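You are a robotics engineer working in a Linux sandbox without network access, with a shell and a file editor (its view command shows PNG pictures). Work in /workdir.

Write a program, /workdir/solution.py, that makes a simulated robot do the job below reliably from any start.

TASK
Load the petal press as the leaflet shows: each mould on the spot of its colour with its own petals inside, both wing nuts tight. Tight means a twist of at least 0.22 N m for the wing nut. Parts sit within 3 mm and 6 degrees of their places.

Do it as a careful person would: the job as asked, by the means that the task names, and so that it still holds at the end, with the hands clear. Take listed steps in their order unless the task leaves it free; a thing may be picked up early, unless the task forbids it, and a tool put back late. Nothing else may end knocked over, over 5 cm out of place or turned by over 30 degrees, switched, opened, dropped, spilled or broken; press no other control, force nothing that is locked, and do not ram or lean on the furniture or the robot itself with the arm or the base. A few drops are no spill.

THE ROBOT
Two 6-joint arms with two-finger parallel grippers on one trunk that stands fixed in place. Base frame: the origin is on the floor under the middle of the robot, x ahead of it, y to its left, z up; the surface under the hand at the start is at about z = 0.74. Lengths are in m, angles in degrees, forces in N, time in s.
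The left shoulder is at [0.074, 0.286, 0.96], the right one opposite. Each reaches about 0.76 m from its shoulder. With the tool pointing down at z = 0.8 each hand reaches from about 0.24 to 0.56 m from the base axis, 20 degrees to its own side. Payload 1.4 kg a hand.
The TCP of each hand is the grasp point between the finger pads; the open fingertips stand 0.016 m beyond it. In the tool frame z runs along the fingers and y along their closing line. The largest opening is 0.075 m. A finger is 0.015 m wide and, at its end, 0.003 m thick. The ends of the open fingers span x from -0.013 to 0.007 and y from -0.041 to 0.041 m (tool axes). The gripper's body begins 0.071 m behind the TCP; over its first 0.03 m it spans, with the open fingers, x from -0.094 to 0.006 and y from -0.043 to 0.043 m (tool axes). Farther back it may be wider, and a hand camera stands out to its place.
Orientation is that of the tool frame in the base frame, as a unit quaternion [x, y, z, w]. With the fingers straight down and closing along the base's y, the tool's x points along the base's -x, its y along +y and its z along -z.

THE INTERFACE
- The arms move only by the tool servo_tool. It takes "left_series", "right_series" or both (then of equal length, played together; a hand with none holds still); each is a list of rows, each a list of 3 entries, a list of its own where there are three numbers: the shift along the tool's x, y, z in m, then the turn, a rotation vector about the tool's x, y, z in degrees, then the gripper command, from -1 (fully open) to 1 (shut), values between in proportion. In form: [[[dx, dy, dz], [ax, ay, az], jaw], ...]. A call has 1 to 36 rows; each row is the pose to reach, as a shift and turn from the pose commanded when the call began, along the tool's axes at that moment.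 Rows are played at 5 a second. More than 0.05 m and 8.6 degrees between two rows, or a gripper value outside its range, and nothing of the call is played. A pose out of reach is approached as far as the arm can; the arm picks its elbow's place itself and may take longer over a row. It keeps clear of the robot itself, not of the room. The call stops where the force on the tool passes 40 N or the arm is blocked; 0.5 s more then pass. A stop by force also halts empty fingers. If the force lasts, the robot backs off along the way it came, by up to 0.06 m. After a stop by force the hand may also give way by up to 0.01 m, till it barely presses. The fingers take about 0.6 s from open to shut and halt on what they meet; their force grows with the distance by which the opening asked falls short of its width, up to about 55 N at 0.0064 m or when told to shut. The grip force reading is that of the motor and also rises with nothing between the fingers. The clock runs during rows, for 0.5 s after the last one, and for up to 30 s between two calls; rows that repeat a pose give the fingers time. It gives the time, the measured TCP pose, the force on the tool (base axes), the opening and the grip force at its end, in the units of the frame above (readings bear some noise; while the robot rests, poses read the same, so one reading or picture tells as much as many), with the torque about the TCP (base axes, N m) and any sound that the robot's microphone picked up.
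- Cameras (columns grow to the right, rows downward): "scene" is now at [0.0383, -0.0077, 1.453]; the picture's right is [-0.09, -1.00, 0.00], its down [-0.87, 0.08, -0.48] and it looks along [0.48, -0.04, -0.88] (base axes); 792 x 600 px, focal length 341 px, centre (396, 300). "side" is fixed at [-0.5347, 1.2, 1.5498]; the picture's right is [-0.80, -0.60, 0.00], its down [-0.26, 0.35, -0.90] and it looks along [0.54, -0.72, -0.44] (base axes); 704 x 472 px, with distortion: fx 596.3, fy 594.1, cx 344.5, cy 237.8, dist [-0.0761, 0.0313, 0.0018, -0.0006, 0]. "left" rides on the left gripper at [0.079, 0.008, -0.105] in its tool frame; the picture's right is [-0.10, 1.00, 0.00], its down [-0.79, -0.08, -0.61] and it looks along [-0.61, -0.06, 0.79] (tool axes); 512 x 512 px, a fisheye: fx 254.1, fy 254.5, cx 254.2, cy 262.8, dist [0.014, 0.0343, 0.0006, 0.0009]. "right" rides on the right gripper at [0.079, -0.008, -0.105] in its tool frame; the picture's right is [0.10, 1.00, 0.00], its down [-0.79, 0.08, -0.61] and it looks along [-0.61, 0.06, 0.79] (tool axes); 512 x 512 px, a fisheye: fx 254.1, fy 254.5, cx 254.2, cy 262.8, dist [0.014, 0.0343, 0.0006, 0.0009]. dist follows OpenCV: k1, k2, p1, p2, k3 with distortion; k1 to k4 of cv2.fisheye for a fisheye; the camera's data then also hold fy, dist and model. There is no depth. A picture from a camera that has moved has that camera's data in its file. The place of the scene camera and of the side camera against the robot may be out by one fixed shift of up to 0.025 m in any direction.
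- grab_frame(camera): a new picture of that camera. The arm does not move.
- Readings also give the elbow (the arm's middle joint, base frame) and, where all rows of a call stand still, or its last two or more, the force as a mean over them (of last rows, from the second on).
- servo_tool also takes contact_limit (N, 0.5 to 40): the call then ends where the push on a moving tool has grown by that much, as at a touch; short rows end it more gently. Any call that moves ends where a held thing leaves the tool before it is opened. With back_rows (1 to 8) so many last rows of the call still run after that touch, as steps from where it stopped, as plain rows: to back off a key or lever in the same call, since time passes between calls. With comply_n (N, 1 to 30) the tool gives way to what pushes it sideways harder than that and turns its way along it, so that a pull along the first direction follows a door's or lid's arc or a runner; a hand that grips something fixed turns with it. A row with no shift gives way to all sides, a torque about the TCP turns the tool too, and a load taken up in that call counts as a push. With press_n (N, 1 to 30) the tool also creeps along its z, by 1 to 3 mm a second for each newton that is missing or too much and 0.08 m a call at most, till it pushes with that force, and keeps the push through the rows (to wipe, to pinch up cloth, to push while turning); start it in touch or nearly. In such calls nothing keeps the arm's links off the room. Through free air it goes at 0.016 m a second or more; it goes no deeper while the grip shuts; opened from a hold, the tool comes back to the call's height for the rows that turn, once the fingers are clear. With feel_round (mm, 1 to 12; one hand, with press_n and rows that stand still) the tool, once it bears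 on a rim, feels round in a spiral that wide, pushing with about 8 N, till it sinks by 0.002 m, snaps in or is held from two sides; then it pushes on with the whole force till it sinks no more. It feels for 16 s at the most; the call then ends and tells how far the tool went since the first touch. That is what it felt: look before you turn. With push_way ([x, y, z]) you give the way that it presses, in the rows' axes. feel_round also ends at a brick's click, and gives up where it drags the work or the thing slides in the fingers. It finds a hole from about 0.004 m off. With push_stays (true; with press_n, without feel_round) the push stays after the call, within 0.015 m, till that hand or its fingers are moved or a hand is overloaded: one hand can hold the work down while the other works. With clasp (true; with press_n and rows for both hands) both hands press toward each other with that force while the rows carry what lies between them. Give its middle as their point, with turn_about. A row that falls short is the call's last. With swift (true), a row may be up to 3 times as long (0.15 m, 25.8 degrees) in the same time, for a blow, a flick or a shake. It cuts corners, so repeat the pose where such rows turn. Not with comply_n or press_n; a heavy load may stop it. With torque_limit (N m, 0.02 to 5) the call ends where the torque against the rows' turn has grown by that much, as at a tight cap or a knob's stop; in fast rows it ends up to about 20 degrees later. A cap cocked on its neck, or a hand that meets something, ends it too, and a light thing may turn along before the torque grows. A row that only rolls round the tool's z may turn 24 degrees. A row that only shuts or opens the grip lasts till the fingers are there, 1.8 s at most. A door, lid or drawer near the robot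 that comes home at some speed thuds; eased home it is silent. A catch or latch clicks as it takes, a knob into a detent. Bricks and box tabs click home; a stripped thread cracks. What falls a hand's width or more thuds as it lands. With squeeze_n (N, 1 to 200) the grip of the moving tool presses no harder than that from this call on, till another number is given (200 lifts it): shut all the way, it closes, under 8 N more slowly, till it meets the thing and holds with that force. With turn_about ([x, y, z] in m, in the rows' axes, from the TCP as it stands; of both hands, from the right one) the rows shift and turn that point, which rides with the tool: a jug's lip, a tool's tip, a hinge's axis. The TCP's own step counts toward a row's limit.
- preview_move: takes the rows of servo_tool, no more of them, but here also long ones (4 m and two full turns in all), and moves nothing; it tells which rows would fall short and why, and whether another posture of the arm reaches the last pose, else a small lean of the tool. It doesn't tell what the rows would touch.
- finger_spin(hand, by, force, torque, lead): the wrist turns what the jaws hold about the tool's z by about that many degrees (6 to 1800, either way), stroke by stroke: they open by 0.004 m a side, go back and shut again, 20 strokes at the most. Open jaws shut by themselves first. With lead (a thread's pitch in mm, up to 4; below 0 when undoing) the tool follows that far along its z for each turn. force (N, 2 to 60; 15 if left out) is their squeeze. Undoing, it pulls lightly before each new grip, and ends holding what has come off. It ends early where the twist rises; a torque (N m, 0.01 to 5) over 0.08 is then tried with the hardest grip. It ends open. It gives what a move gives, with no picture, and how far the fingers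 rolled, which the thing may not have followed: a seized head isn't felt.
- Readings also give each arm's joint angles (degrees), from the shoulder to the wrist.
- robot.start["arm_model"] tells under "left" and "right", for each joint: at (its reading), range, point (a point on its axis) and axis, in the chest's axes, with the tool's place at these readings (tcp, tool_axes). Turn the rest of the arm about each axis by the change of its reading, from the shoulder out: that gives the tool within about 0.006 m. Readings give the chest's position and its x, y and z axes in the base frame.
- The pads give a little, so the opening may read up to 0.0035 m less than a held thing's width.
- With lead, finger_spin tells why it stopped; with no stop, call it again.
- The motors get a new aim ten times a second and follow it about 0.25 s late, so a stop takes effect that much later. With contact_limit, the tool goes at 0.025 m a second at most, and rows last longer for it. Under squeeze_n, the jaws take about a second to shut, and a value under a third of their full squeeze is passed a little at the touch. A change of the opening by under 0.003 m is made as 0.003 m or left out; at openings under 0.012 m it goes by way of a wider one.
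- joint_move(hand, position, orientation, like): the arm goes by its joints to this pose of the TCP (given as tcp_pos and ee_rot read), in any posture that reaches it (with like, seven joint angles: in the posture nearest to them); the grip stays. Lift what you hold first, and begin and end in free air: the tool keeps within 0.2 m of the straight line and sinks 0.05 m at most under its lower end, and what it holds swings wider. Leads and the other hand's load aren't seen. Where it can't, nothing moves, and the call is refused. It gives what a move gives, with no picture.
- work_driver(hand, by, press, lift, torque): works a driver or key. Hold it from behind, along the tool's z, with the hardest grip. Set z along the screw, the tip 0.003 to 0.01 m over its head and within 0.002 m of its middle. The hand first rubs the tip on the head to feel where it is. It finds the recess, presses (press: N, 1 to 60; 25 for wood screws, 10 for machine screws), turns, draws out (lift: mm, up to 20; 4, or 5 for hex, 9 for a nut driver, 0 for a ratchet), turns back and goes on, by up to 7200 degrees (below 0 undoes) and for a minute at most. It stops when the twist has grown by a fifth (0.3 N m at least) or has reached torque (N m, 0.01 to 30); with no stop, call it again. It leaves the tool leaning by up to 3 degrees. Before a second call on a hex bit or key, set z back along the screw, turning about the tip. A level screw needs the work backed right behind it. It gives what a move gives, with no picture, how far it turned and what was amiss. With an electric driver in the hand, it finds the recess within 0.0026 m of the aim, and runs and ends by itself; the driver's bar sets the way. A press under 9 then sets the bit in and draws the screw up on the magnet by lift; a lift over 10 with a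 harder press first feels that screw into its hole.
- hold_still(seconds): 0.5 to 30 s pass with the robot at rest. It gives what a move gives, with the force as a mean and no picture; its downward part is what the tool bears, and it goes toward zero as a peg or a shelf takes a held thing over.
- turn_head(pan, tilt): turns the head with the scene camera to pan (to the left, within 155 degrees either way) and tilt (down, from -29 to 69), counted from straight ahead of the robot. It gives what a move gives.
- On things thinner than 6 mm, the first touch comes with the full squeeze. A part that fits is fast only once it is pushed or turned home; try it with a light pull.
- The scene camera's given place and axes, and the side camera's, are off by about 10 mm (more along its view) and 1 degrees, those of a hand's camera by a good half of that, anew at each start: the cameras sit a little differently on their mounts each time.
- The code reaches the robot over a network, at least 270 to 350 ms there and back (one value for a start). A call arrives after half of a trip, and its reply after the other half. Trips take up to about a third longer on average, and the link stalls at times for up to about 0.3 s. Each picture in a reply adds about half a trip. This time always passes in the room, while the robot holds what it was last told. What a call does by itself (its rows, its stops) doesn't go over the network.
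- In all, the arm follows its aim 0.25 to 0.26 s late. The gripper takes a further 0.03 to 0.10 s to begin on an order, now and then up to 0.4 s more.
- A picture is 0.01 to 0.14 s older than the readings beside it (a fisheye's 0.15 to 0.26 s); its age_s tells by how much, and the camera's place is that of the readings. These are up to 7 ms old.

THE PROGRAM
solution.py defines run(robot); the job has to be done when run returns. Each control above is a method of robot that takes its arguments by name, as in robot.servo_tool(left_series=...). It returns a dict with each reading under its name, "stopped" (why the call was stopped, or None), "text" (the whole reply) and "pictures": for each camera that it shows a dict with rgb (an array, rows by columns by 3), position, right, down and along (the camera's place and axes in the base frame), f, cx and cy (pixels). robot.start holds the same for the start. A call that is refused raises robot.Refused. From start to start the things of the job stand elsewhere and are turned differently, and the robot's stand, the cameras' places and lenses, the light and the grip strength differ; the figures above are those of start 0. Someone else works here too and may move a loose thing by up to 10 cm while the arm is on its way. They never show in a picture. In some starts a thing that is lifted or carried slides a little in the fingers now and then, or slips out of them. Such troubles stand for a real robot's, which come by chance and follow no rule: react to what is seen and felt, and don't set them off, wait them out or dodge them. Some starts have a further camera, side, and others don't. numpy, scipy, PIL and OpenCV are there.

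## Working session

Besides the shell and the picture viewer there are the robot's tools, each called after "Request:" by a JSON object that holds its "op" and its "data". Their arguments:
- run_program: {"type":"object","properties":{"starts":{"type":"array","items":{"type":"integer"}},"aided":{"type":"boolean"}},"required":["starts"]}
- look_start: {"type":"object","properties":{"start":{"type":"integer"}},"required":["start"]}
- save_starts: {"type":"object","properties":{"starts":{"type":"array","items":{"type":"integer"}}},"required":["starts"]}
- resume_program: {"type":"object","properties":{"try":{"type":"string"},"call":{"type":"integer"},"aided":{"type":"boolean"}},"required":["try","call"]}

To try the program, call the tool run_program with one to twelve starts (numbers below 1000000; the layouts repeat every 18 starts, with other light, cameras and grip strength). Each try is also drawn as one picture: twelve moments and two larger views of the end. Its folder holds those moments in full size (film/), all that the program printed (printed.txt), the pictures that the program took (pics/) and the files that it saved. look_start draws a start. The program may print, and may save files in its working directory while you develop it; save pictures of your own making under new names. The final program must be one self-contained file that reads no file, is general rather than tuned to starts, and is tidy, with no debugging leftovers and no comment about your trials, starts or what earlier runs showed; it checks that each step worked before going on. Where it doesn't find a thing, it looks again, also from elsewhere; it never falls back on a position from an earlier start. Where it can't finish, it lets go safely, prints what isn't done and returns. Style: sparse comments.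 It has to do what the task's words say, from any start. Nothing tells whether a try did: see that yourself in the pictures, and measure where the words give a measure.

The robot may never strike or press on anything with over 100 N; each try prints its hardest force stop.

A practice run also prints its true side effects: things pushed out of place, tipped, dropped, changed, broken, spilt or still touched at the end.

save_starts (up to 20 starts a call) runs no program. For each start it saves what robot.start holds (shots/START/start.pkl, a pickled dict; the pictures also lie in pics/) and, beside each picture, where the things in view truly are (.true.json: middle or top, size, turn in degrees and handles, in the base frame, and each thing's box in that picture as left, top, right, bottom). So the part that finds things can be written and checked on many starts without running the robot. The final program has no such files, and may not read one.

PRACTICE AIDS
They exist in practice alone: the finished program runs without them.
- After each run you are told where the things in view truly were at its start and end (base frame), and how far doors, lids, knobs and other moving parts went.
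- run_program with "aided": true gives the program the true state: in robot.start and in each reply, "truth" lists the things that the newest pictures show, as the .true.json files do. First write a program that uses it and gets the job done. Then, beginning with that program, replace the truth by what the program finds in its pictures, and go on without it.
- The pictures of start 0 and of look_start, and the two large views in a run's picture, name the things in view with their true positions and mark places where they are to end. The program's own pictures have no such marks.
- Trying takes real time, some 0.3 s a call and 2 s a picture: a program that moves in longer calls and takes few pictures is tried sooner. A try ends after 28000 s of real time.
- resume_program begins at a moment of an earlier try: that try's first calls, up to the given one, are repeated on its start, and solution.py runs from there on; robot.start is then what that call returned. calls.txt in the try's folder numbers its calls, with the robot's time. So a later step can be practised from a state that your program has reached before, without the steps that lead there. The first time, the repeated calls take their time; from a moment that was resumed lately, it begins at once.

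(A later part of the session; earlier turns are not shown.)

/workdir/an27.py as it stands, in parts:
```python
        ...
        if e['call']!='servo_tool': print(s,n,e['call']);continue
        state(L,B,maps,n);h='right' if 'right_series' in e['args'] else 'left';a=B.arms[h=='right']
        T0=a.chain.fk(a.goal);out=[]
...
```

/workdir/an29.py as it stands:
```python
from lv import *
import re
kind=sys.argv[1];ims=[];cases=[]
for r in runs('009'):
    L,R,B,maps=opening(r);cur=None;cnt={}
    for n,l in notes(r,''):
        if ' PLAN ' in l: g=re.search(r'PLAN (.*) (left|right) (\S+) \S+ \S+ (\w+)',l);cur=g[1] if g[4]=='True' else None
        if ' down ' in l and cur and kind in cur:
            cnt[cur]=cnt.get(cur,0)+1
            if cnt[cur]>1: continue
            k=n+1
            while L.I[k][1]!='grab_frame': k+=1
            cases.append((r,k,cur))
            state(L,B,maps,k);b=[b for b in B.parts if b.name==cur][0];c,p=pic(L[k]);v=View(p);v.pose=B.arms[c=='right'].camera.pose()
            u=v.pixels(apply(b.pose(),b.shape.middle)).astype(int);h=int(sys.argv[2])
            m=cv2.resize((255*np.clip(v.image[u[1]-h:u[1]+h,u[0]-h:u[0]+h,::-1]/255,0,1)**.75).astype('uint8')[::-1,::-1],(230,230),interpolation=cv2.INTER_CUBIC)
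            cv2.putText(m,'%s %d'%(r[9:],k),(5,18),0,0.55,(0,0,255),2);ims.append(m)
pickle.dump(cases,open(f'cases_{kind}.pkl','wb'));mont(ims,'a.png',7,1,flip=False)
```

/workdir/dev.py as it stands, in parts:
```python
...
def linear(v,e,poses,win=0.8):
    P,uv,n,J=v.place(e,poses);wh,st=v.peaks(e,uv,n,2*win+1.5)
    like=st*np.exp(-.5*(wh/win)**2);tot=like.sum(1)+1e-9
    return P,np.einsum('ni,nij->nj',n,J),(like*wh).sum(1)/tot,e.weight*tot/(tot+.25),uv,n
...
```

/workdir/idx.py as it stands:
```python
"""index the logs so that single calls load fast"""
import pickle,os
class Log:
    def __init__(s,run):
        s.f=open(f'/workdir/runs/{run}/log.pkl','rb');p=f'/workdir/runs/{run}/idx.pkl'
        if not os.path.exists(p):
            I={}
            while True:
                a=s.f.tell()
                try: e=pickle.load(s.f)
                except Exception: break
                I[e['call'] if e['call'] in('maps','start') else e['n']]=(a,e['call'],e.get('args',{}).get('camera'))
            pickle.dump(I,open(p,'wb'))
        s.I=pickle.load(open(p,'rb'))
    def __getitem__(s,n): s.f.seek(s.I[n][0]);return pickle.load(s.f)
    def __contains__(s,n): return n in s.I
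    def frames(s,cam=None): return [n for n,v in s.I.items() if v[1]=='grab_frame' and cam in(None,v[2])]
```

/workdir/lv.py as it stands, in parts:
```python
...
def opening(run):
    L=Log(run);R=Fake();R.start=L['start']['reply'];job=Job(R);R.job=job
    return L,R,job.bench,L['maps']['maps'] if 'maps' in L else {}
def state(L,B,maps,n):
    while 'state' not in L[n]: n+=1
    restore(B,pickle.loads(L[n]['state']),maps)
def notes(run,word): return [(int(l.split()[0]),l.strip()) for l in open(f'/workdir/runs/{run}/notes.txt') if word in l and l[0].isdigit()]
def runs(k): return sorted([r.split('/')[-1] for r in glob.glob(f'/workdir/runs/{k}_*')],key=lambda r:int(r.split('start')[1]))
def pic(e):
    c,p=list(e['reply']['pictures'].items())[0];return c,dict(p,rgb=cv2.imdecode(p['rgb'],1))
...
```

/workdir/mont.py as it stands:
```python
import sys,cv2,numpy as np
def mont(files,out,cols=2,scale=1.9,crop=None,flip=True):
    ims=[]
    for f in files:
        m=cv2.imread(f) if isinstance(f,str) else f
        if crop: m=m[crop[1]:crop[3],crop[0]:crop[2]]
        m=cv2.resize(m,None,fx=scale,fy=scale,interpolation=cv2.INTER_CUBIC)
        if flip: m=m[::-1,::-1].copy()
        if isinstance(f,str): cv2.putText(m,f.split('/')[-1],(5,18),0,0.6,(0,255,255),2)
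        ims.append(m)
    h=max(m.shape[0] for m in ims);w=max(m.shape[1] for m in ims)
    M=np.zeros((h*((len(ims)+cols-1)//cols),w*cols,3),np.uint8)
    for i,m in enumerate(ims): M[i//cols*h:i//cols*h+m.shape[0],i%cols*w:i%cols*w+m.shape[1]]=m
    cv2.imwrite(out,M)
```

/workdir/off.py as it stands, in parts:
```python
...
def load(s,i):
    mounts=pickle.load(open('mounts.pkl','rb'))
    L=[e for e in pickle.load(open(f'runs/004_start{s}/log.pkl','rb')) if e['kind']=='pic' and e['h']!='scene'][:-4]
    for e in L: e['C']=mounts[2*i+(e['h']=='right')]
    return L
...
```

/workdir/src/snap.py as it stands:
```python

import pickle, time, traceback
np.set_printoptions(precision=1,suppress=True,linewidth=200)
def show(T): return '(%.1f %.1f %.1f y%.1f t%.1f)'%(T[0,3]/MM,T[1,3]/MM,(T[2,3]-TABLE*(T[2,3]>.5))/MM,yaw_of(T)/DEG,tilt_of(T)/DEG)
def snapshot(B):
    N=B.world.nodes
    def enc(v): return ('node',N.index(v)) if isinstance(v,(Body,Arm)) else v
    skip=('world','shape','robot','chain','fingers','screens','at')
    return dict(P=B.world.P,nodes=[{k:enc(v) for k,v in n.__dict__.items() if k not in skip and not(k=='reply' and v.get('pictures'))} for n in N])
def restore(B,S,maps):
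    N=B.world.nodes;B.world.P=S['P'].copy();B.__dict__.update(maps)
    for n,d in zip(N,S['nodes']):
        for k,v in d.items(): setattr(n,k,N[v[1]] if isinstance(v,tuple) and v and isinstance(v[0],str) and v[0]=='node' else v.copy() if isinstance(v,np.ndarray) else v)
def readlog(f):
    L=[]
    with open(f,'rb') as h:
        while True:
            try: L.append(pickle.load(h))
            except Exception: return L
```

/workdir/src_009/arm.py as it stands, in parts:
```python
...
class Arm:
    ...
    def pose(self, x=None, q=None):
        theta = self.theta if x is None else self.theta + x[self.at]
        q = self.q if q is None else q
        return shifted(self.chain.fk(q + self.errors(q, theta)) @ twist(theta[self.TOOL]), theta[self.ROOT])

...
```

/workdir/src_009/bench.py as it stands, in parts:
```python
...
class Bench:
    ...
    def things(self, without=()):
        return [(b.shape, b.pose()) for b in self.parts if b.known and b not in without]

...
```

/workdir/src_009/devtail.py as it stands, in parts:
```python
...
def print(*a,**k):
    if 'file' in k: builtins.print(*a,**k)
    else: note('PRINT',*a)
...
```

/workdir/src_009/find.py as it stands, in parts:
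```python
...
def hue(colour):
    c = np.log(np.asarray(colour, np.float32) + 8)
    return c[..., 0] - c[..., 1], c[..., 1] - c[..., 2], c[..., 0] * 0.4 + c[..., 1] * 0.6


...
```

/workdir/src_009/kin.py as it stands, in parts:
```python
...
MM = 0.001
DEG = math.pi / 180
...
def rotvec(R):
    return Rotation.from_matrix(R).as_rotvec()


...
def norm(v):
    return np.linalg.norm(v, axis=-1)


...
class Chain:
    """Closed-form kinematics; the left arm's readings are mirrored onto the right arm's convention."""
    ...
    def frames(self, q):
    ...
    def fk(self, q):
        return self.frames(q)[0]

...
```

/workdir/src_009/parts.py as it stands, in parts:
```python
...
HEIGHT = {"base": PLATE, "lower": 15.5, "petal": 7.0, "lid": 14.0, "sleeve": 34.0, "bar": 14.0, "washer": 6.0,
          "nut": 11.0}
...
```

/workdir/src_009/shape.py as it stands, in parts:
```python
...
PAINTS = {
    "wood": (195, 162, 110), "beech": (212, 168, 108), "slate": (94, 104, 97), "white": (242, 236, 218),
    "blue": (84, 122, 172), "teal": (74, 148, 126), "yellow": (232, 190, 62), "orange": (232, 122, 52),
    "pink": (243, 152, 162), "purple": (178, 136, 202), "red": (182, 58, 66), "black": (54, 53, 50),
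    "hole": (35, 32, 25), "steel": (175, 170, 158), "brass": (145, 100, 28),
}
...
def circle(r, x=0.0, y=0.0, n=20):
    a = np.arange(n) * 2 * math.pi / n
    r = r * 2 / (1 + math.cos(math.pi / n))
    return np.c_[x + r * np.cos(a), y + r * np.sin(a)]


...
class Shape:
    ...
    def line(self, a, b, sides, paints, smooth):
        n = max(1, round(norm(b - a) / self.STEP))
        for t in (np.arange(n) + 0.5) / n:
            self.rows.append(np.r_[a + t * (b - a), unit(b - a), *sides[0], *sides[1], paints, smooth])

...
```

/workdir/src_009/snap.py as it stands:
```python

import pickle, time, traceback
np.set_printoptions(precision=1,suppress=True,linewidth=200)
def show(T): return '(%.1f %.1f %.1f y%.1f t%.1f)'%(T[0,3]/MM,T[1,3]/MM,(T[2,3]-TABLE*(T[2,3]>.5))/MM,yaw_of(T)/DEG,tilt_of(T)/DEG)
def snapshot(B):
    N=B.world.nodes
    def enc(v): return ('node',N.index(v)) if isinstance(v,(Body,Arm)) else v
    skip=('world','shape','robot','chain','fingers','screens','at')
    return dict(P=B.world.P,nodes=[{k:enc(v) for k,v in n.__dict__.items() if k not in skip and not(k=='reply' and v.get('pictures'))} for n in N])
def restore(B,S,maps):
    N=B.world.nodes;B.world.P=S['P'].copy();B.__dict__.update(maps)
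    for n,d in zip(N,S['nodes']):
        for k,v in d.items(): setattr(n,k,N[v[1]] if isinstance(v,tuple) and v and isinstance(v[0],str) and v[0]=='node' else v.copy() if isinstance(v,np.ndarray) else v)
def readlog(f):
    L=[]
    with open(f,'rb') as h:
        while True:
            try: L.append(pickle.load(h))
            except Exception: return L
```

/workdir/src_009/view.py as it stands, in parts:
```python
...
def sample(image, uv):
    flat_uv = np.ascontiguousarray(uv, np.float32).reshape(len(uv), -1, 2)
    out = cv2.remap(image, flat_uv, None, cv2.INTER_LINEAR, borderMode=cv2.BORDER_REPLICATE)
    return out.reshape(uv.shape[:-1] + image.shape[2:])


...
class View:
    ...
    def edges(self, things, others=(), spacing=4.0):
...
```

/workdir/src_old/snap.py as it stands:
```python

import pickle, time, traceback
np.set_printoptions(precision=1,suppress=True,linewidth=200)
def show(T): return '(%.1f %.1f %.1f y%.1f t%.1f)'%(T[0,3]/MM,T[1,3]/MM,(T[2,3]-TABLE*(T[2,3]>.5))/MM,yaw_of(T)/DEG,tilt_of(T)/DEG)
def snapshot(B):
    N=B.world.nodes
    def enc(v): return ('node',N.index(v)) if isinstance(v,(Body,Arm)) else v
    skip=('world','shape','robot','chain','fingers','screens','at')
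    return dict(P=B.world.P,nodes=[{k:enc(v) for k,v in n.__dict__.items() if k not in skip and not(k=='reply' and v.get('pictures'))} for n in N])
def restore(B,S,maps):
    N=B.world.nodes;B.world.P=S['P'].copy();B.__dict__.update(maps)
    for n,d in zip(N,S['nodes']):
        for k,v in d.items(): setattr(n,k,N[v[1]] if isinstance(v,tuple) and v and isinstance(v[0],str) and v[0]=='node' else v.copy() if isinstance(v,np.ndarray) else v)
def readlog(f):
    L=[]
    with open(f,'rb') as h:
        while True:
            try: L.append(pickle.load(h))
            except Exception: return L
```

```bash
cd /workdir && cat > an33.py <<'E'
from lv import *
if not os.path.exists('rest.pkl'):
  D={}
  for r in runs('009'):
    L,R,B,maps=opening(r);lean={n for n,l in notes(r,'leant')}
    for n,l in notes(r,' rest '):
        if n+1 not in L or n in lean: continue
        h='right' if 'right_series' in L[n]['args'] else 'left';state(L,B,maps,n+1);a=B.arms[h=='right']
        D.setdefault((r,h),[]).append(np.r_[a.q,a.q-a.goal,n])
  pickle.dump(D,open('rest.pkl','wb'))
D=pickle.load(open('rest.pkl','rb'))
W=np.full((1000,1500,3),255,np.uint8)
for i,k in enumerate([k for k in D if k[1]=='right' and len(D[k])>60][-5:]):
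    A=np.array(D[k]);q=A[:,:6];b=A[:,6:12]/DEG
    for j in range(6):
        x=q[:,j];x=(x-x.min())/np.ptp(x)
        cv2.line(W,(250*j+10,200*i+100),(250*j+240,200*i+100),(200,200,200));cv2.putText(W,'%s j%d %d..%d'%(k[0][9:],j,q[:,j].min()/DEG,q[:,j].max()/DEG),(250*j+10,200*i+15),0,.5,(0,0,0))
        for u,v in zip(x,b[:,j]): cv2.circle(W,(int(250*j+10+230*u),int(200*i+100-v*55)),2,(255,0,0),-1)
cv2.imwrite('a.png',W)
E
python an33.py
```

```text
(no output)
```

View /workdir/a.png

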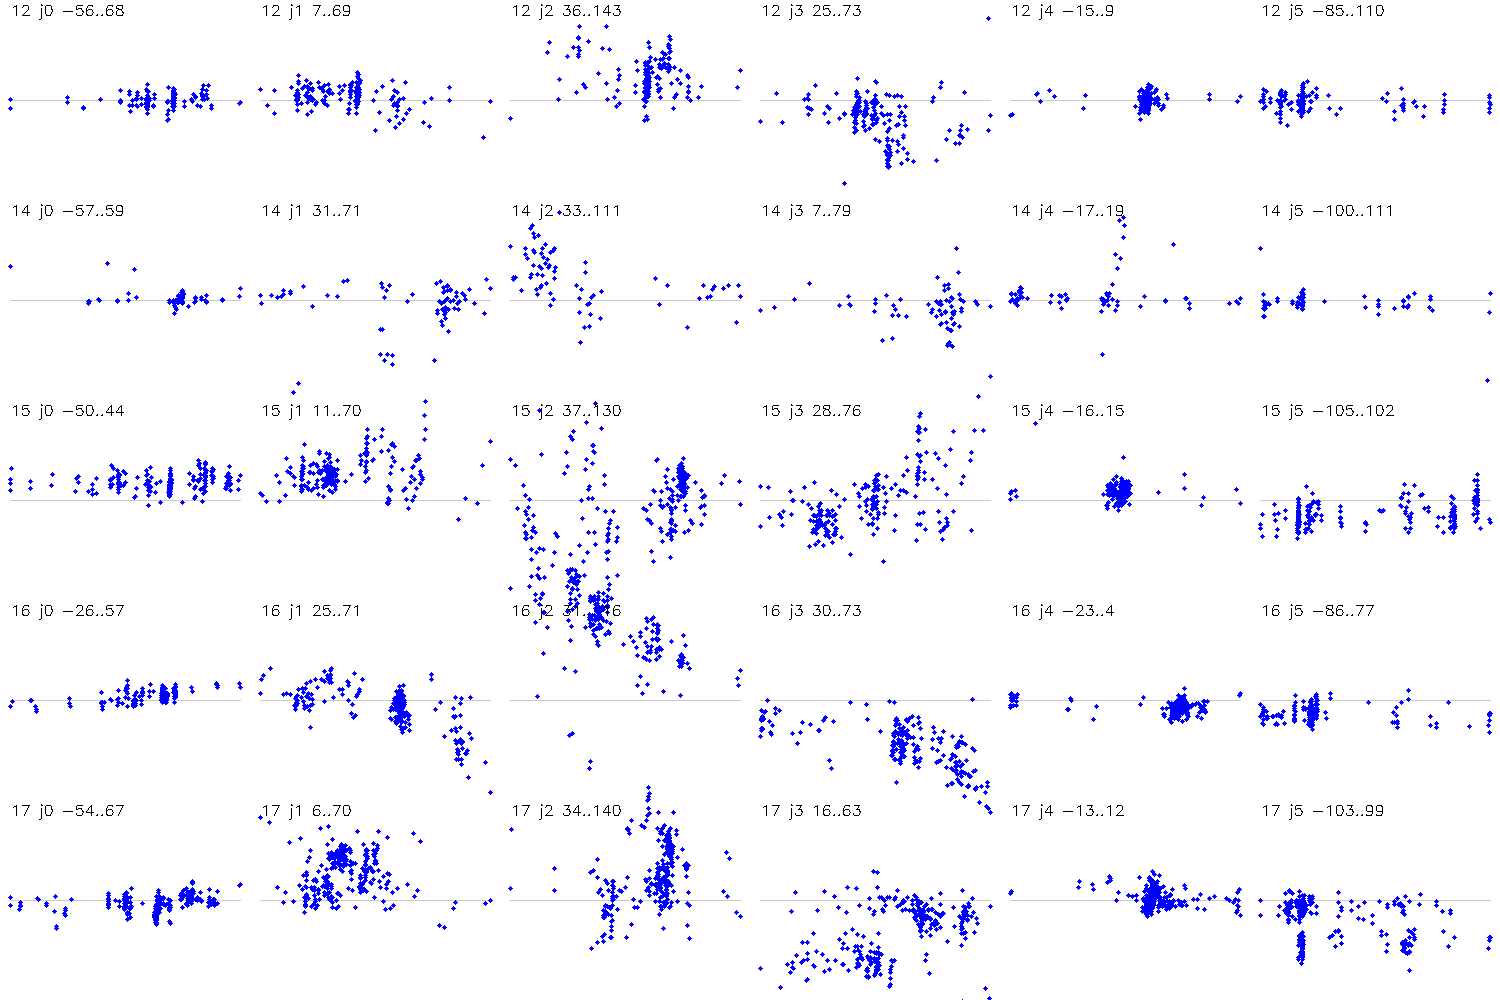

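```bash
cd /workdir && cat > an34.py <<'E'
from lv import *
D=pickle.load(open('rest.pkl','rb'));c=Chain(-1)
W=np.full((900,1500,3),255,np.uint8)
for i,k in enumerate([k for k in D if k[1]=='right' and len(D[k])>60][-6:]):
    A=np.array(D[k]);E=[]
    for a in A:
        T,G=c.fk(a[:6]),c.fk(a[:6]-a[6:12]);E.append(np.r_[(T-G)[:3,3]/MM*8,rotvec(T[:3,:3]@G[:3,:3].T)/DEG*60])
    for j in range(6):
        cv2.line(W,(250*j+10,150*i+75),(250*j+240,150*i+75),(200,200,200));cv2.putText(W,'%s %s'%(k[0][9:],'x y z rx ry rz'.split()[j]),(250*j+10,150*i+15),0,.5,(0,0,0))
        for u,v in zip(A[:,12]/A[-1,12],np.array(E)[:,j]): cv2.circle(W,(int(250*j+10+230*u),int(150*i+75-v)),1,(255,0,0),-1)
cv2.imwrite('a.png',W)
E
python an34.py; sed -n 20,24p runs/009_start16/calls.txt | cut -c1-300
```

```text
20 66.1 s servo_tool
21 69.3 s servo_tool
22 69.6 s grab_frame
23 72.5 s servo_tool
24 72.9 s grab_frame
```

View /workdir/a.png

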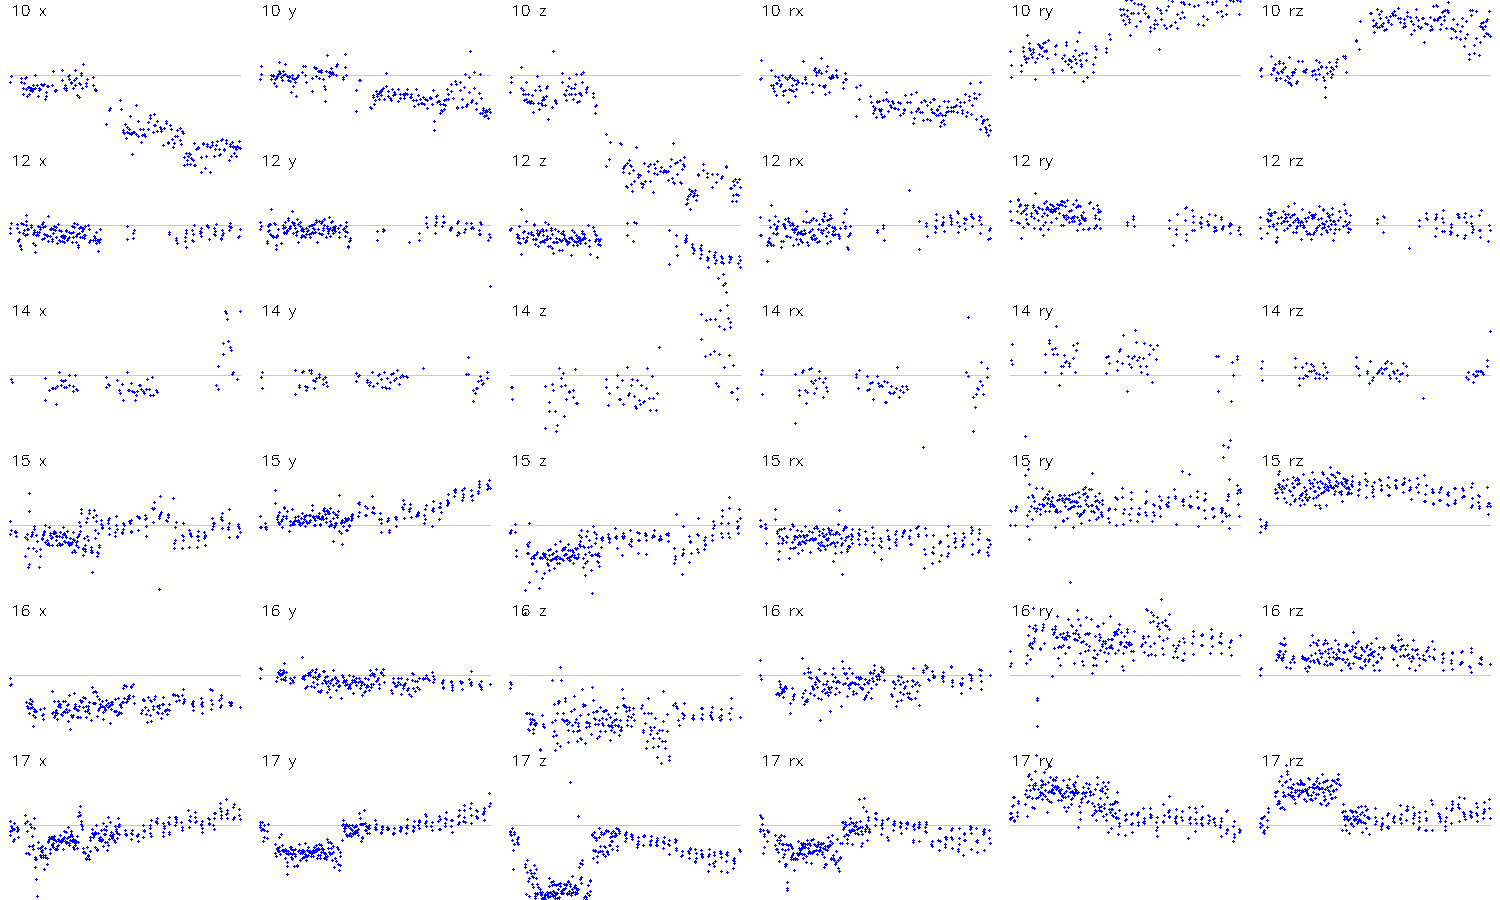

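```bash
cd /workdir && for s in 0 9 12; do echo s$s; grep -E " stir |STIRRED|WRENCH|TWISTED|THREAD" runs/009_start$s/notes.txt | head -17 | sed 's/  */ /g' | cut -d' ' -f1,3- | tr '\n' ';' | cut -c1-1100; echo; done; grep -E " twist " runs/009_start0/notes.txt | head -14 | sed 's/  */ /g'; echo; grep -E " twist " runs/009_start9/notes.txt | sed -n '100,108p' | sed 's/  */ /g'; sed -n 60,108p src/x1.py
```

```text
s0
665 THREAD 4.82;693 stir 1 27 [ 0. -1.2 0.1];694 stir 4 27 [-2.1 5.1 0.6];695 stir 7 27 [-4.3 12.4 1. ];699 STIRRED True 0.26 [0. 0.6 5.3] 0.85;699 WRENCH right 37.5 0.0 90.0;753 TWISTED 90.62 (409.3 -224.9 76.0 y73.2 t1.6);758 stir 1 27 [-0.1 -0. 0.7];759 stir 4 27 [-11.5 -1.1 -0.4];763 STIRRED True 0.15 [0.1 0.5 5.6] 0.72;763 WRENCH right 37.5 0.0 90.0;819 TWISTED 90.09 (408.7 -225.0 75.7 y-14.6 t3.1);824 stir 1 27 [-1.5 0.4 -1. ];825 stir 4 27 [ 1.7 -10.5 -1.9];829 STIRRED True 0.15 [-0.6 -0.1 6.1] 0.81;829 WRENCH right 37.5 0.0 90.0;882 TWISTED 92.25 (409.1 -224.8 75.1 y-106.9 t3.6);

s9
627 THREAD 5.81;650 THREAD 7.52;658 stir 1 27 [-0.5 -0.4 -2.7];659 stir 4 27 [ 2.8 -3. -1.6];660 stir 7 27 [ 4.8 -9.6 -1.6];664 STIRRED True 0.26 [ 0.5 -0.4 5.7] 0.78;664 WRENCH right 16.0 0.0 90.0;727 TWISTED 90.89 (406.5 -110.5 76.3 y109.7 t1.1);732 stir 1 27 [0. 0.4 1.8];733 stir 4 27 [-9.3 -6.8 0.3];737 STIRRED True 0.15 [ 0.6 -0.6 4.9] 0.87;737 WRENCH right 16.0 0.0 90.0;791 TWISTED 91.68 (407.1 -111.0 74.4 y20.0 t1.6);796 stir 1 27 [-1. -0.9 -2. ];797 stir 4 27 [ 2.7 -9.9 -1.1];801 STIRRED True 0.15 [ 0.6 -0.5 5.3] 0.8;801 WRENCH right 16.0 0.0 90.0;

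s12
700 THREAD 6.37;727 THREAD 6.6;735 stir 1 27 [-2. 3.7 3.9];736 stir 4 27 [-8. 9.2 0.1];740 STIRRED True 0.15 [ 0.5 -0.1 7.1] 0.82;740 WRENCH left 16.0 0.0 90.0;802 TWISTED 91.27 (386.4 14.3 76.9 y-73.3 t1.7);807 stir 1 27 [-0.2 -0.6 -2.2];808 stir 4 27 [-7. -6.9 -3.8];812 STIRRED True 0.15 [-0.9 -0.6 7.3] 0.71;812 WRENCH left 16.0 0.0 90.0;874 TWISTED 91.05 (387.3 15.0 77.5 y-163.2 t1.3);879 stir 1 27 [-2.6 0.9 2.6];880 stir 4 27 [-7.8 10.6 1.9];884 STIRRED True 0.15 [-0.8 0. 6.4] 0.73;884 WRENCH left 16.0 0.0 90.0;939 TWISTED 91.98 (386.4 14.7 75.2 y104.2 t1.1);

709 t1562 twist 2.02 [-0.1 0.7 -0.4 0.5 -0.1 1.1] [0.04, 0.31, 0.08] 37.0
710 t1563 twist 3.91 [-0.2 0.7 -0.5 0.4 -0.2 1.2] [-0.02, 0.1, 0.1] 37.0
711 t1565 twist 6.19 [-0.1 0.6 -0.3 0.3 -0.2 0.9] [0.08, -0.12, 0.13] 37.0
712 t1567 twist 8.32 [-0.2 0.7 -0.4 0.4 -0.3 1. ] [-0.04, -0.05, 0.11] 37.0
713 t1568 twist 10.5 [-0.2 0.5 -0.3 0.2 -0.3 0.9] [-0.01, -0.13, 0.15] 37.0
714 t1570 twist 12.69 [-0.1 0.7 -0.6 0.5 -0.3 0.9] [-0.03, 0.05, 0.08] 37.0
715 t1572 twist 14.83 [-0.2 0.6 -0.5 0.4 -0.4 0.9] [0.06, -0.12, 0.09] 37.0
716 t1573 twist 17.21 [-0.1 0.6 -0.5 0.4 -0.3 0.8] [-0.11, 0.0, 0.1] 36.7
717 t1575 twist 19.52 [-0.2 0.5 -0.4 0.3 -0.6 0.7] [-0.08, -0.02, 0.12] 36.7
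718 t1576 twist 21.48 [-0.3 0.6 -0.7 0.5 -0.6 1. ] [-0.02, 0.04, 0.07] 36.7
719 t1578 twist 23.72 [-0.2 0.5 -0.5 0.3 -0.6 0.8] [-0.05, -0.12, 0.11] 36.7
720 t1580 twist 25.65 [-0.2 0.7 -0.8 0.6 -0.7 1.1] [-0.09, 0.04, 0.1] 36.7
721 t1581 twist 27.81 [-0.3 0.5 -0.5 0.3 -0.7 0.8] [0.05, -0.14, 0.1] 36.7
722 t1583 twist 29.73 [-0.2 0.6 -0.8 0.5 -0.6 1.1] [-0.12, 0.06, 0.12] 36.7

823 t1843 twist 19.57 [-0.2 -0.3 0.6 -0.4 -0.3 1.2] [0.36, -0.03, 0.11] 15.8
824 t1845 twist 21.34 [-0.2 -0.3 0.7 -0.5 -0.3 1.3] [0.11, 0.13, 0.13] 15.8
825 t1847 twist 23.36 [-0.2 -0.1 0.3 -0.3 -0.3 1.1] [0.12, 0.08, 0.11] 15.8
826 t1848 twist 25.14 [-0.2 -0.2 0.4 -0.2 -0.3 1.3] [0.09, 0.06, 0.13] 15.8
827 t1850 twist 27.15 [-0.2 -0.2 0.4 -0.3 -0.3 1.1] [0.08, 0.06, 0.17] 15.8
828 t1852 twist 28.92 [-0.2 -0.3 0.5 -0.4 -0.3 1.3] [0.18, 0.02, 0.13] 15.8
829 t1854 twist 30.77 [-0.2 -0.3 0.4 -0.4 -0.3 1.2] [0.18, -0.01, 0.1] 15.8
830 t1855 twist 32.37 [-0.2 -0.3 0.4 -0.3 -0.3 1.4] [0.13, -0.04, 0.13] 15.8
831 t1857 twist 34.51 [-0.2 -0.2 0.2 -0.2 -0.3 0.9] [0.12, 0.09, 0.12] 15.8
        free=arm.pose()[2,3]-arm.pose(q=q)[2,3]>3*MM
        if free:
            for tag in 'BD':
                if trial(job,tag,arm,body,seat): break
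        return free
    free=pull();total=0
    for k in range(4):
        T=arm.pose();Ts=np.array([about(c,-a*DEG)@T for a in np.arange(0,46,5)]);qs,m=arm.solve(Ts)
        if m.min()<2*DEG or Room(B,body).hand(raised(Ts,.006),arm.width).min()<2*MM: break
        arm.play([q+arm.strain(q,c,3) for q in arm.led(list(qs))]);total+=45
        S=seat()@flat(0,0,0,-45*DEG);seat=lambda S=S:S
        note('TURNED',total,(arm.q-arm.goal)/DEG);job.watch(arm,body,seat)
        if free: free=pull()
        else: break
    T=body.pose();arm.holding=None;arm.play([(arm.q-arm.bias,0.03)]*4);body.put(T,sigmas(1,1.5,3,8),B.base)
    job.watch(arm,body,seat);job.rise(arm,0.035);job.watch(arm,body,seat)
    if body.support<.4: return
    # stir
    best=None;room=Room(B,body);tip=np.array([(FRONT,0,TIP),(BACK,0,TIP)])*MM
    for yaw in np.arange(24)*15*DEG:
        for lean in np.radians([-21,-10,0,10,20,30]):
            R=rot_axis(2,yaw)@rot_axis(1,-lean)@DOWN;z=body.pose()[2,3]+12*MM-(tip@R.T)[:,2].min()
            Ts=pose(R,at(circle(.024,*c[:2],8),z));m=arm.solve(Ts)[1].min()
            cost=(lean/DEG/20)**2+(10*DEG/max(m,1e-3))**2+100*(room.hand(Ts,0).min()<5*MM)+.1*abs(wrap(yaw-yaw_of(arm.pose()@pose(DOWN))))
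            if best is None or cost<best[0]: best=(cost,R,yaw,lean)
    note('STIR',best[0],best[2]/DEG,best[3]/DEG);R=best[1]
    V=np.array([p for d in np.arange(0,16,.5) for s in(1,-1) for p in finger_section(d,s,0,9)])*MM@R.T;low=V[:,2].min();V=V[V[:,2]<low+7*MM]
    def spot(a,z):
        u=np.array([math.cos(a),math.sin(a),0]);t=np.cross(u,UP);w=np.exp(V@t/(2*MM));p=w@V/w.sum()
        return pose(R,c*(1,1,0)+u*(14.5*MM-p@u)-t*((V@t).max()+1.8*MM)+UP*(z-low))
    for rnd in range(5):
        N=body.pose();a0=yaw_of(N)+40*DEG;z=N[2,3]+12*MM;turns=(1,2,3,3,3)[rnd]
        arm.opening=0.0
        path=job.route(arm,raised(spot(a0,z),.02));arm.play(path)
        down=[arm.near(raised(spot(a0,z),h),0.0) for h in(.015,.01,.005,0)]
        A=np.arange(1,turns*16+2)*22.5*DEG
        arm.play(arm.led(down+[arm.near(spot(a0-a,z-1.25*MM*a/2/math.pi),0.0) for a in A]))
        B.picture(arm.name)
        job.rise(arm,.025);arm.play([(arm.goal,.05)]*3)
        body.put(raised(N,-1.25*MM*turns),sigmas(.5,1+.5*turns,2,10),B.base);body.sure=False
        note('STIRRED',turns);job.watch(arm,body,seat)
def main(job):
    B=job.bench;job.prepare();n=int(os.getcwd().split('start')[-1])
    for g in(B.sleeves,B.washers,B.nuts): job.seats.update(zip(sorted(g,key=lambda b:(inv(B.base.pose())@b.pose())[0,3]),(-1,1)))
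    if n in(4,6,13):
        job.mount([b for b in B.nuts if job.seats[b]==1][0])
    else:
        ROUNDS.update(lower=3,petal=1,lid=4,sleeve=2);k=1+n%2
        for b in(B.lowers[k],B.petals[k],B.lids[k],B.sleeves[0]): job.mount(b)
```

```bash
cd /workdir && python an29.py sleeve 60
```

```text
(no output)
```

View /workdir/a.png

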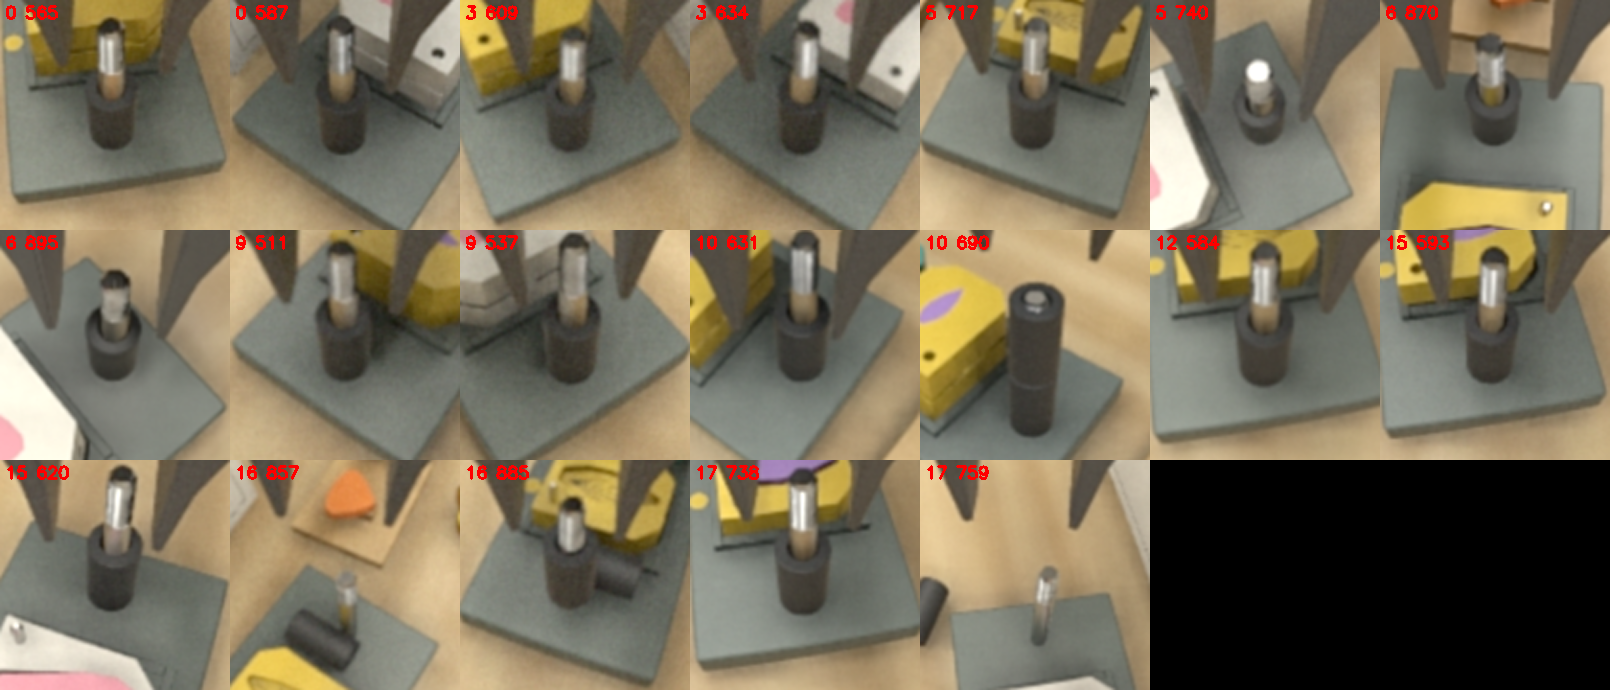

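```bash
cd /workdir && for a in "16 813 858" "17 738 760" "10 586 632"; do set -- $a; echo s$1; grep -E "PECK|took|held|width|pick |down" runs/009_start$1/notes.txt | awk -v a=$2 -v b=$3 '$1>a && $1<b' | sed 's/ sleeve .//; s/  */ /g' | cut -c1-130; done;  python lv.py 009_start16 823 833 845 853 o c=190,170,350,330 s=3 k=4 f=a1.png; python lv.py 009_start17 744 748 751 755 o c=190,170,350,330 s=3 k=4 f=a2.png; python -c "
from mont import *
mont([cv2.imread('a1.png'),cv2.imread('a2.png')],'a.png',1,0.85,flip=False)"
```

```text
s16
818 t1734 pick off [0.6 5.2 4.1] [-0.8 -0. -0.1] support 0.9
821 t1740 pick off [-0.1 3.3 1.4] [-0.1 -0.1 -0.2] support 0.94
824 t1745 pick off [ 0. 1. -0.1] [-0.1 -0. -0.2] support 0.89
825 t1747 width 16.7 18.0 58.2
826 t1747 took [ 1.7 0.5 36.9] 0.66
829 t1757 held [ 1.6 2. 76.9] 0.74 [ 1.6 0.6 38. ]
833 t1765 PECK 0 3.74 [ 1.5 3.3 64.9] [0.7 0.2 0.1] aim [0. 0.] 0.81 [ 0.8 0.7 39.9]
837 t1774 PECK 1 4.35 [ 0.5 2. 64.2] [0.6 0.3 0. ] aim [-0. 0.] 0.88 [ 0.5 0.7 40.7]
841 t1784 PECK 2 4.92 [ 0.6 0.3 63.7] [ 0.5 -0.1 -0. ] aim [ 0. -0.5] 0.91 [ 0.2 0.7 41.2]
845 t1793 PECK 3 5.39 [ 0. 1.4 63.2] [0.6 0.1 0.1] aim [0.5 0.6] 0.88 [-0.1 0.7 41.7]
849 t1802 PECK 4 5.74 [ 0.4 -1.3 62.9] [ 0.4 -0.2 -0.2] aim [-0.9 -0.2] 0.88 [-0.3 0.7 42.1]
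853 t1812 PECK 5 6.2 [ 0.6 -0.3 62.4] [ 0.6 -0.1 -0.1] aim [ 0.9 -0.6] 0.94 [-0.6 0.6 42.5]
854 t1817 down [-1.5 2. 57.2]
s17
743 t1618 pick off [2.8 0.1 0.1] [ 0. -0. -0.6] support 0.93
746 t1622 pick off [ 1.8 0.1 -0.6] [ 0.2 0.2 -0.1] support 0.93
747 t1625 width 15.4 18.0 56.5
748 t1625 took [ 0.4 -0.4 35.2] 0.16
751 t1636 held [-5.7 8.1 76.9] 0.93 [ 4.4 0.6 39.2]
755 t1644 PECK 0 6.37 [-2.5 4.6 62.2] [ 0.2 0.2 -0.2] aim [0. 0.] 0.93 [ 4.7 0.5 39.1]
756 t1650 down [-3.6 5.1 56.8]
s10
592 t1361 pick off [-4.4 2.8 0.1] [ 0.1 -0.6 0.3] support 0.91
595 t1365 pick off [-4.4 -3. -4. ] [ 0.6 -0.2 -0.2] support 0.92
598 t1369 pick off [ 0.6 -0. -0.2] [ 0.2 -0. -0.1] support 0.88
599 t1372 width 16.6 18.0 58.1
600 t1372 took [ 0. 0.3 36.2] 0.75
603 t1380 held [-7. 5.1 77.4] 0.86 [-0.4 0.4 36.6]
607 t1388 PECK 0 4.48 [-4.5 3. 64.1] [0. 0. 0.1] aim [0. 0.] 0.93 [-0.9 0.5 37.2]
611 t1397 PECK 1 4.63 [-2.7 1.8 64. ] [0.2 0.4 0. ] aim [-0. 0.] 0.92 [-1.1 0.6 37.6]
615 t1406 PECK 2 4.91 [-1.8 0.7 63.7] [0.3 0.5 0.2] aim [ 0. -0.5] 0.93 [-1.3 0.6 37.9]
619 t1415 PECK 3 5.02 [-2.1 2. 63.6] [ 0.3 0.7 -0.1] aim [0.5 0.6] 0.93 [-1.5 0.6 38.2]
623 t1424 PECK 4 5.26 [-1.4 -1.3 63.3] [ 0.2 0.2 -0.1] aim [-0.9 -0.2] 0.93 [-1.6 0.6 38.4]
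627 t1432 PECK 5 20.39 [ 1.4 0.3 48.2] [ 0.8 0.5 -0.1] aim [ 0.9 -0.6] 0.92 [-1.7 0.6 38.6]
628 t1438 down [ 2. -0.3 -3.7]
```

View /workdir/a.png

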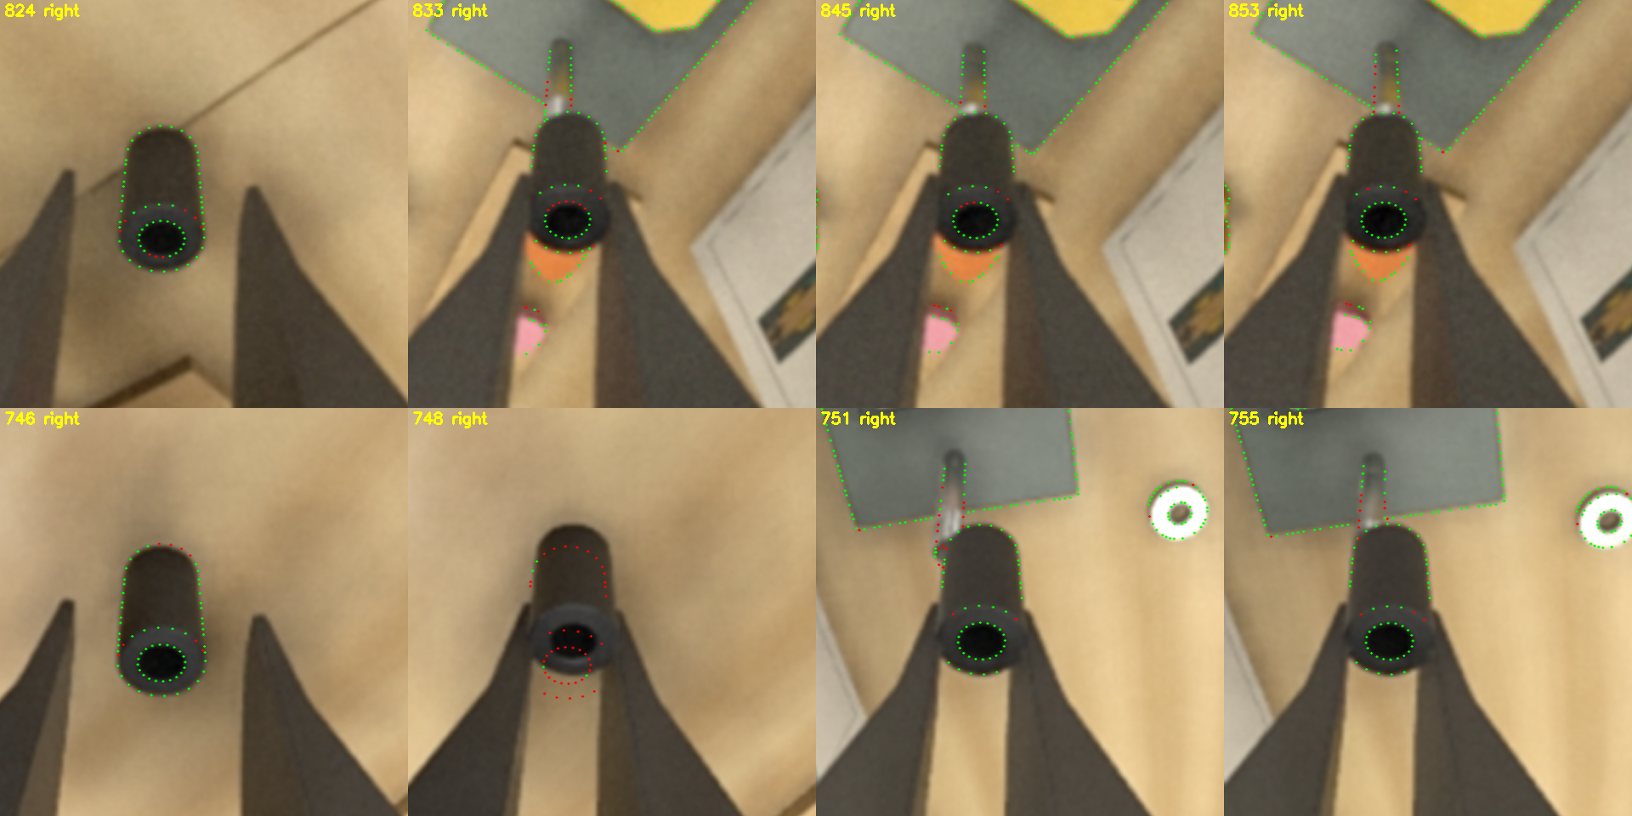

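```bash
cd /workdir && cat > an35.py <<'E'
"""inner colours and silhouette residuals by paint"""
from lv import *
from multiprocessing import Pool
def one(r):
    L,R,B,maps=opening(r);out=[]
    for k in [k for k in L.frames() if k<800 and L.I[k][2]!='scene'][::3]:
        if k+1 not in L: continue
        state(L,B,maps,k+1);a=B.arms[L.I[k][2]=='right'];v=View(pic(L[k])[1]);v.pose=a.camera.pose()
        bs=[b for b in B.parts if b.known and b.support>.55 and b.seen>20 and norm(v.pose[:3,3]-b.pose()[:3,3])<.25 and b is not a.holding]
        if not bs: continue
        e=v.edges([(b.shape,b.pose()) for b in bs],B.things(bs)+[(s,n.pose()) for s,n in a.screens],5);e=e[e.inner!=e.outer]
        if not len(e): continue
        P,g,res,w,uv,n=linear(v,e,[b.pose() for b in bs],1.2);c=sample(v.image,(uv+(res[:,None]-2)*n)[:,None])[:,0]
        out.append(np.c_[e.inner,e.outer,res,w/e.weight,c,e.weight,[list(HEIGHT).index(bs[i].kind) for i in e.owner]])
    return np.concatenate(out)
A=np.concatenate(Pool(2).map(one,runs('009')))
for i,p in enumerate(PAINTS):
    m=(A[:,0]==i)
    if m.sum()<50: continue
    H=np.array(hue(A[m,4:7])).T-np.array(hue(PAINTS[p]));g=m&(A[:,3]>.4)&(A[:,7]==1)
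    print('%-7s n%d found %.2f res %.2f'%(p,m.sum(),(A[m,3]>.4).mean(),np.median(A[g,2])),'hue',*[np.percentile(H[:,j],[5,50,95]) for j in range(3)],{list(PAINTS)[int(o)]:round(float(np.median(A[g&(A[:,1]==o),2])),2) for o in np.unique(A[g,1]) if (g&(A[:,1]==o)).sum()>300})
E
python an35.py | sed 's/  */ /g'
```

```text
beech n24301 found 0.97 res -0.08 hue [-0. 0.1 0.2] [-0. 0.2 0.3] [-1.2 -1. -0.2] {'wood': -0.3, 'slate': 0.04}
slate n88218 found 0.94 res 0.07 hue [0. 0.1 0.3] [0. 0.1 0.3] [-0.5 -0.1 0.2] {'wood': 0.08, 'white': 0.83, 'blue': -0.22, 'teal': -0.29, 'yellow': 0.04}
white n20921 found 0.96 res 0.10 hue [-0. 0. 0.1] [-0. 0. 0.1] [-0.9 -0.2 0.1] {'wood': 0.07, 'slate': 0.1, 'blue': 0.22}
blue n25917 found 0.92 res 0.10 hue [0. 0.1 0.3] [0. 0.1 0.2] [-0.8 -0.2 0.2] {'wood': -0.03, 'slate': 0.11, 'white': 0.19, 'teal': 0.22}
teal n26276 found 0.91 res 0.02 hue [0.1 0.2 0.6] [-0.1 -0. 0.2] [-0.8 -0.1 0.2] {'wood': -0.09, 'slate': 0.07, 'blue': -0.01, 'yellow': 0.33}
yellow n33092 found 0.98 res 0.08 hue [-0. -0. 0.1] [-0.4 -0.2 0. ] [-0.8 -0.2 0.1] {'wood': 0.06, 'slate': 0.06, 'teal': 0.2}
orange n6421 found 0.98 res 0.08 hue [-0.1 -0.1 0. ] [-0.3 -0.2 -0. ] [-0.5 -0.1 0.2] {'wood': 0.09, 'teal': 0.08}
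pink n6043 found 0.92 res -0.12 hue [-0.1 -0. 0.1] [-0. 0. 0.2] [-0.8 -0.1 0.1] {'wood': 0.0, 'white': -0.15}
purple n6316 found 0.99 res -0.09 hue [-0. 0. 0.1] [0. 0.1 0.2] [-0.7 -0.1 0. ] {'wood': -0.16, 'yellow': -0.08}
red n7029 found 0.98 res -0.13 hue [-0.3 -0.2 -0.1] [-0.1 0. 0.2] [-0.6 -0.1 0.2] {'wood': -0.15, 'blue': -0.13}
black n3490 found 0.96 res -0.26 hue [0. 0.1 0.2] [0. 0.2 0.4] [-0.6 -0.1 0.4] {'wood': -0.26}
hole n18911 found 0.98 res -0.23 hue [-1.1 -0. 0.4] [-0.6 -0. 1.5] [-1. 0.2 1.1] {'beech': -0.3, 'white': -0.01, 'blue': -0.24, 'teal': -0.3, 'yellow': -0.17, 'black': -0.63, 'steel': 0.08, 'brass': 0.03}
steel n38569 found 0.95 res -0.00 hue [-0.1 0. 0.2] [-0.1 0.1 0.4] [-1.1 -0.4 0.4] {'wood': -0.06, 'slate': 0.09, 'white': 0.12, 'blue': -0.05, 'teal': -0.05, 'yellow': -0.02}
brass n2420 found 0.99 res 0.03 hue [-0.3 0. 0.1] [-0.5 -0.1 0.5] [-0.7 -0.2 0.7] {'wood': 0.02}
```

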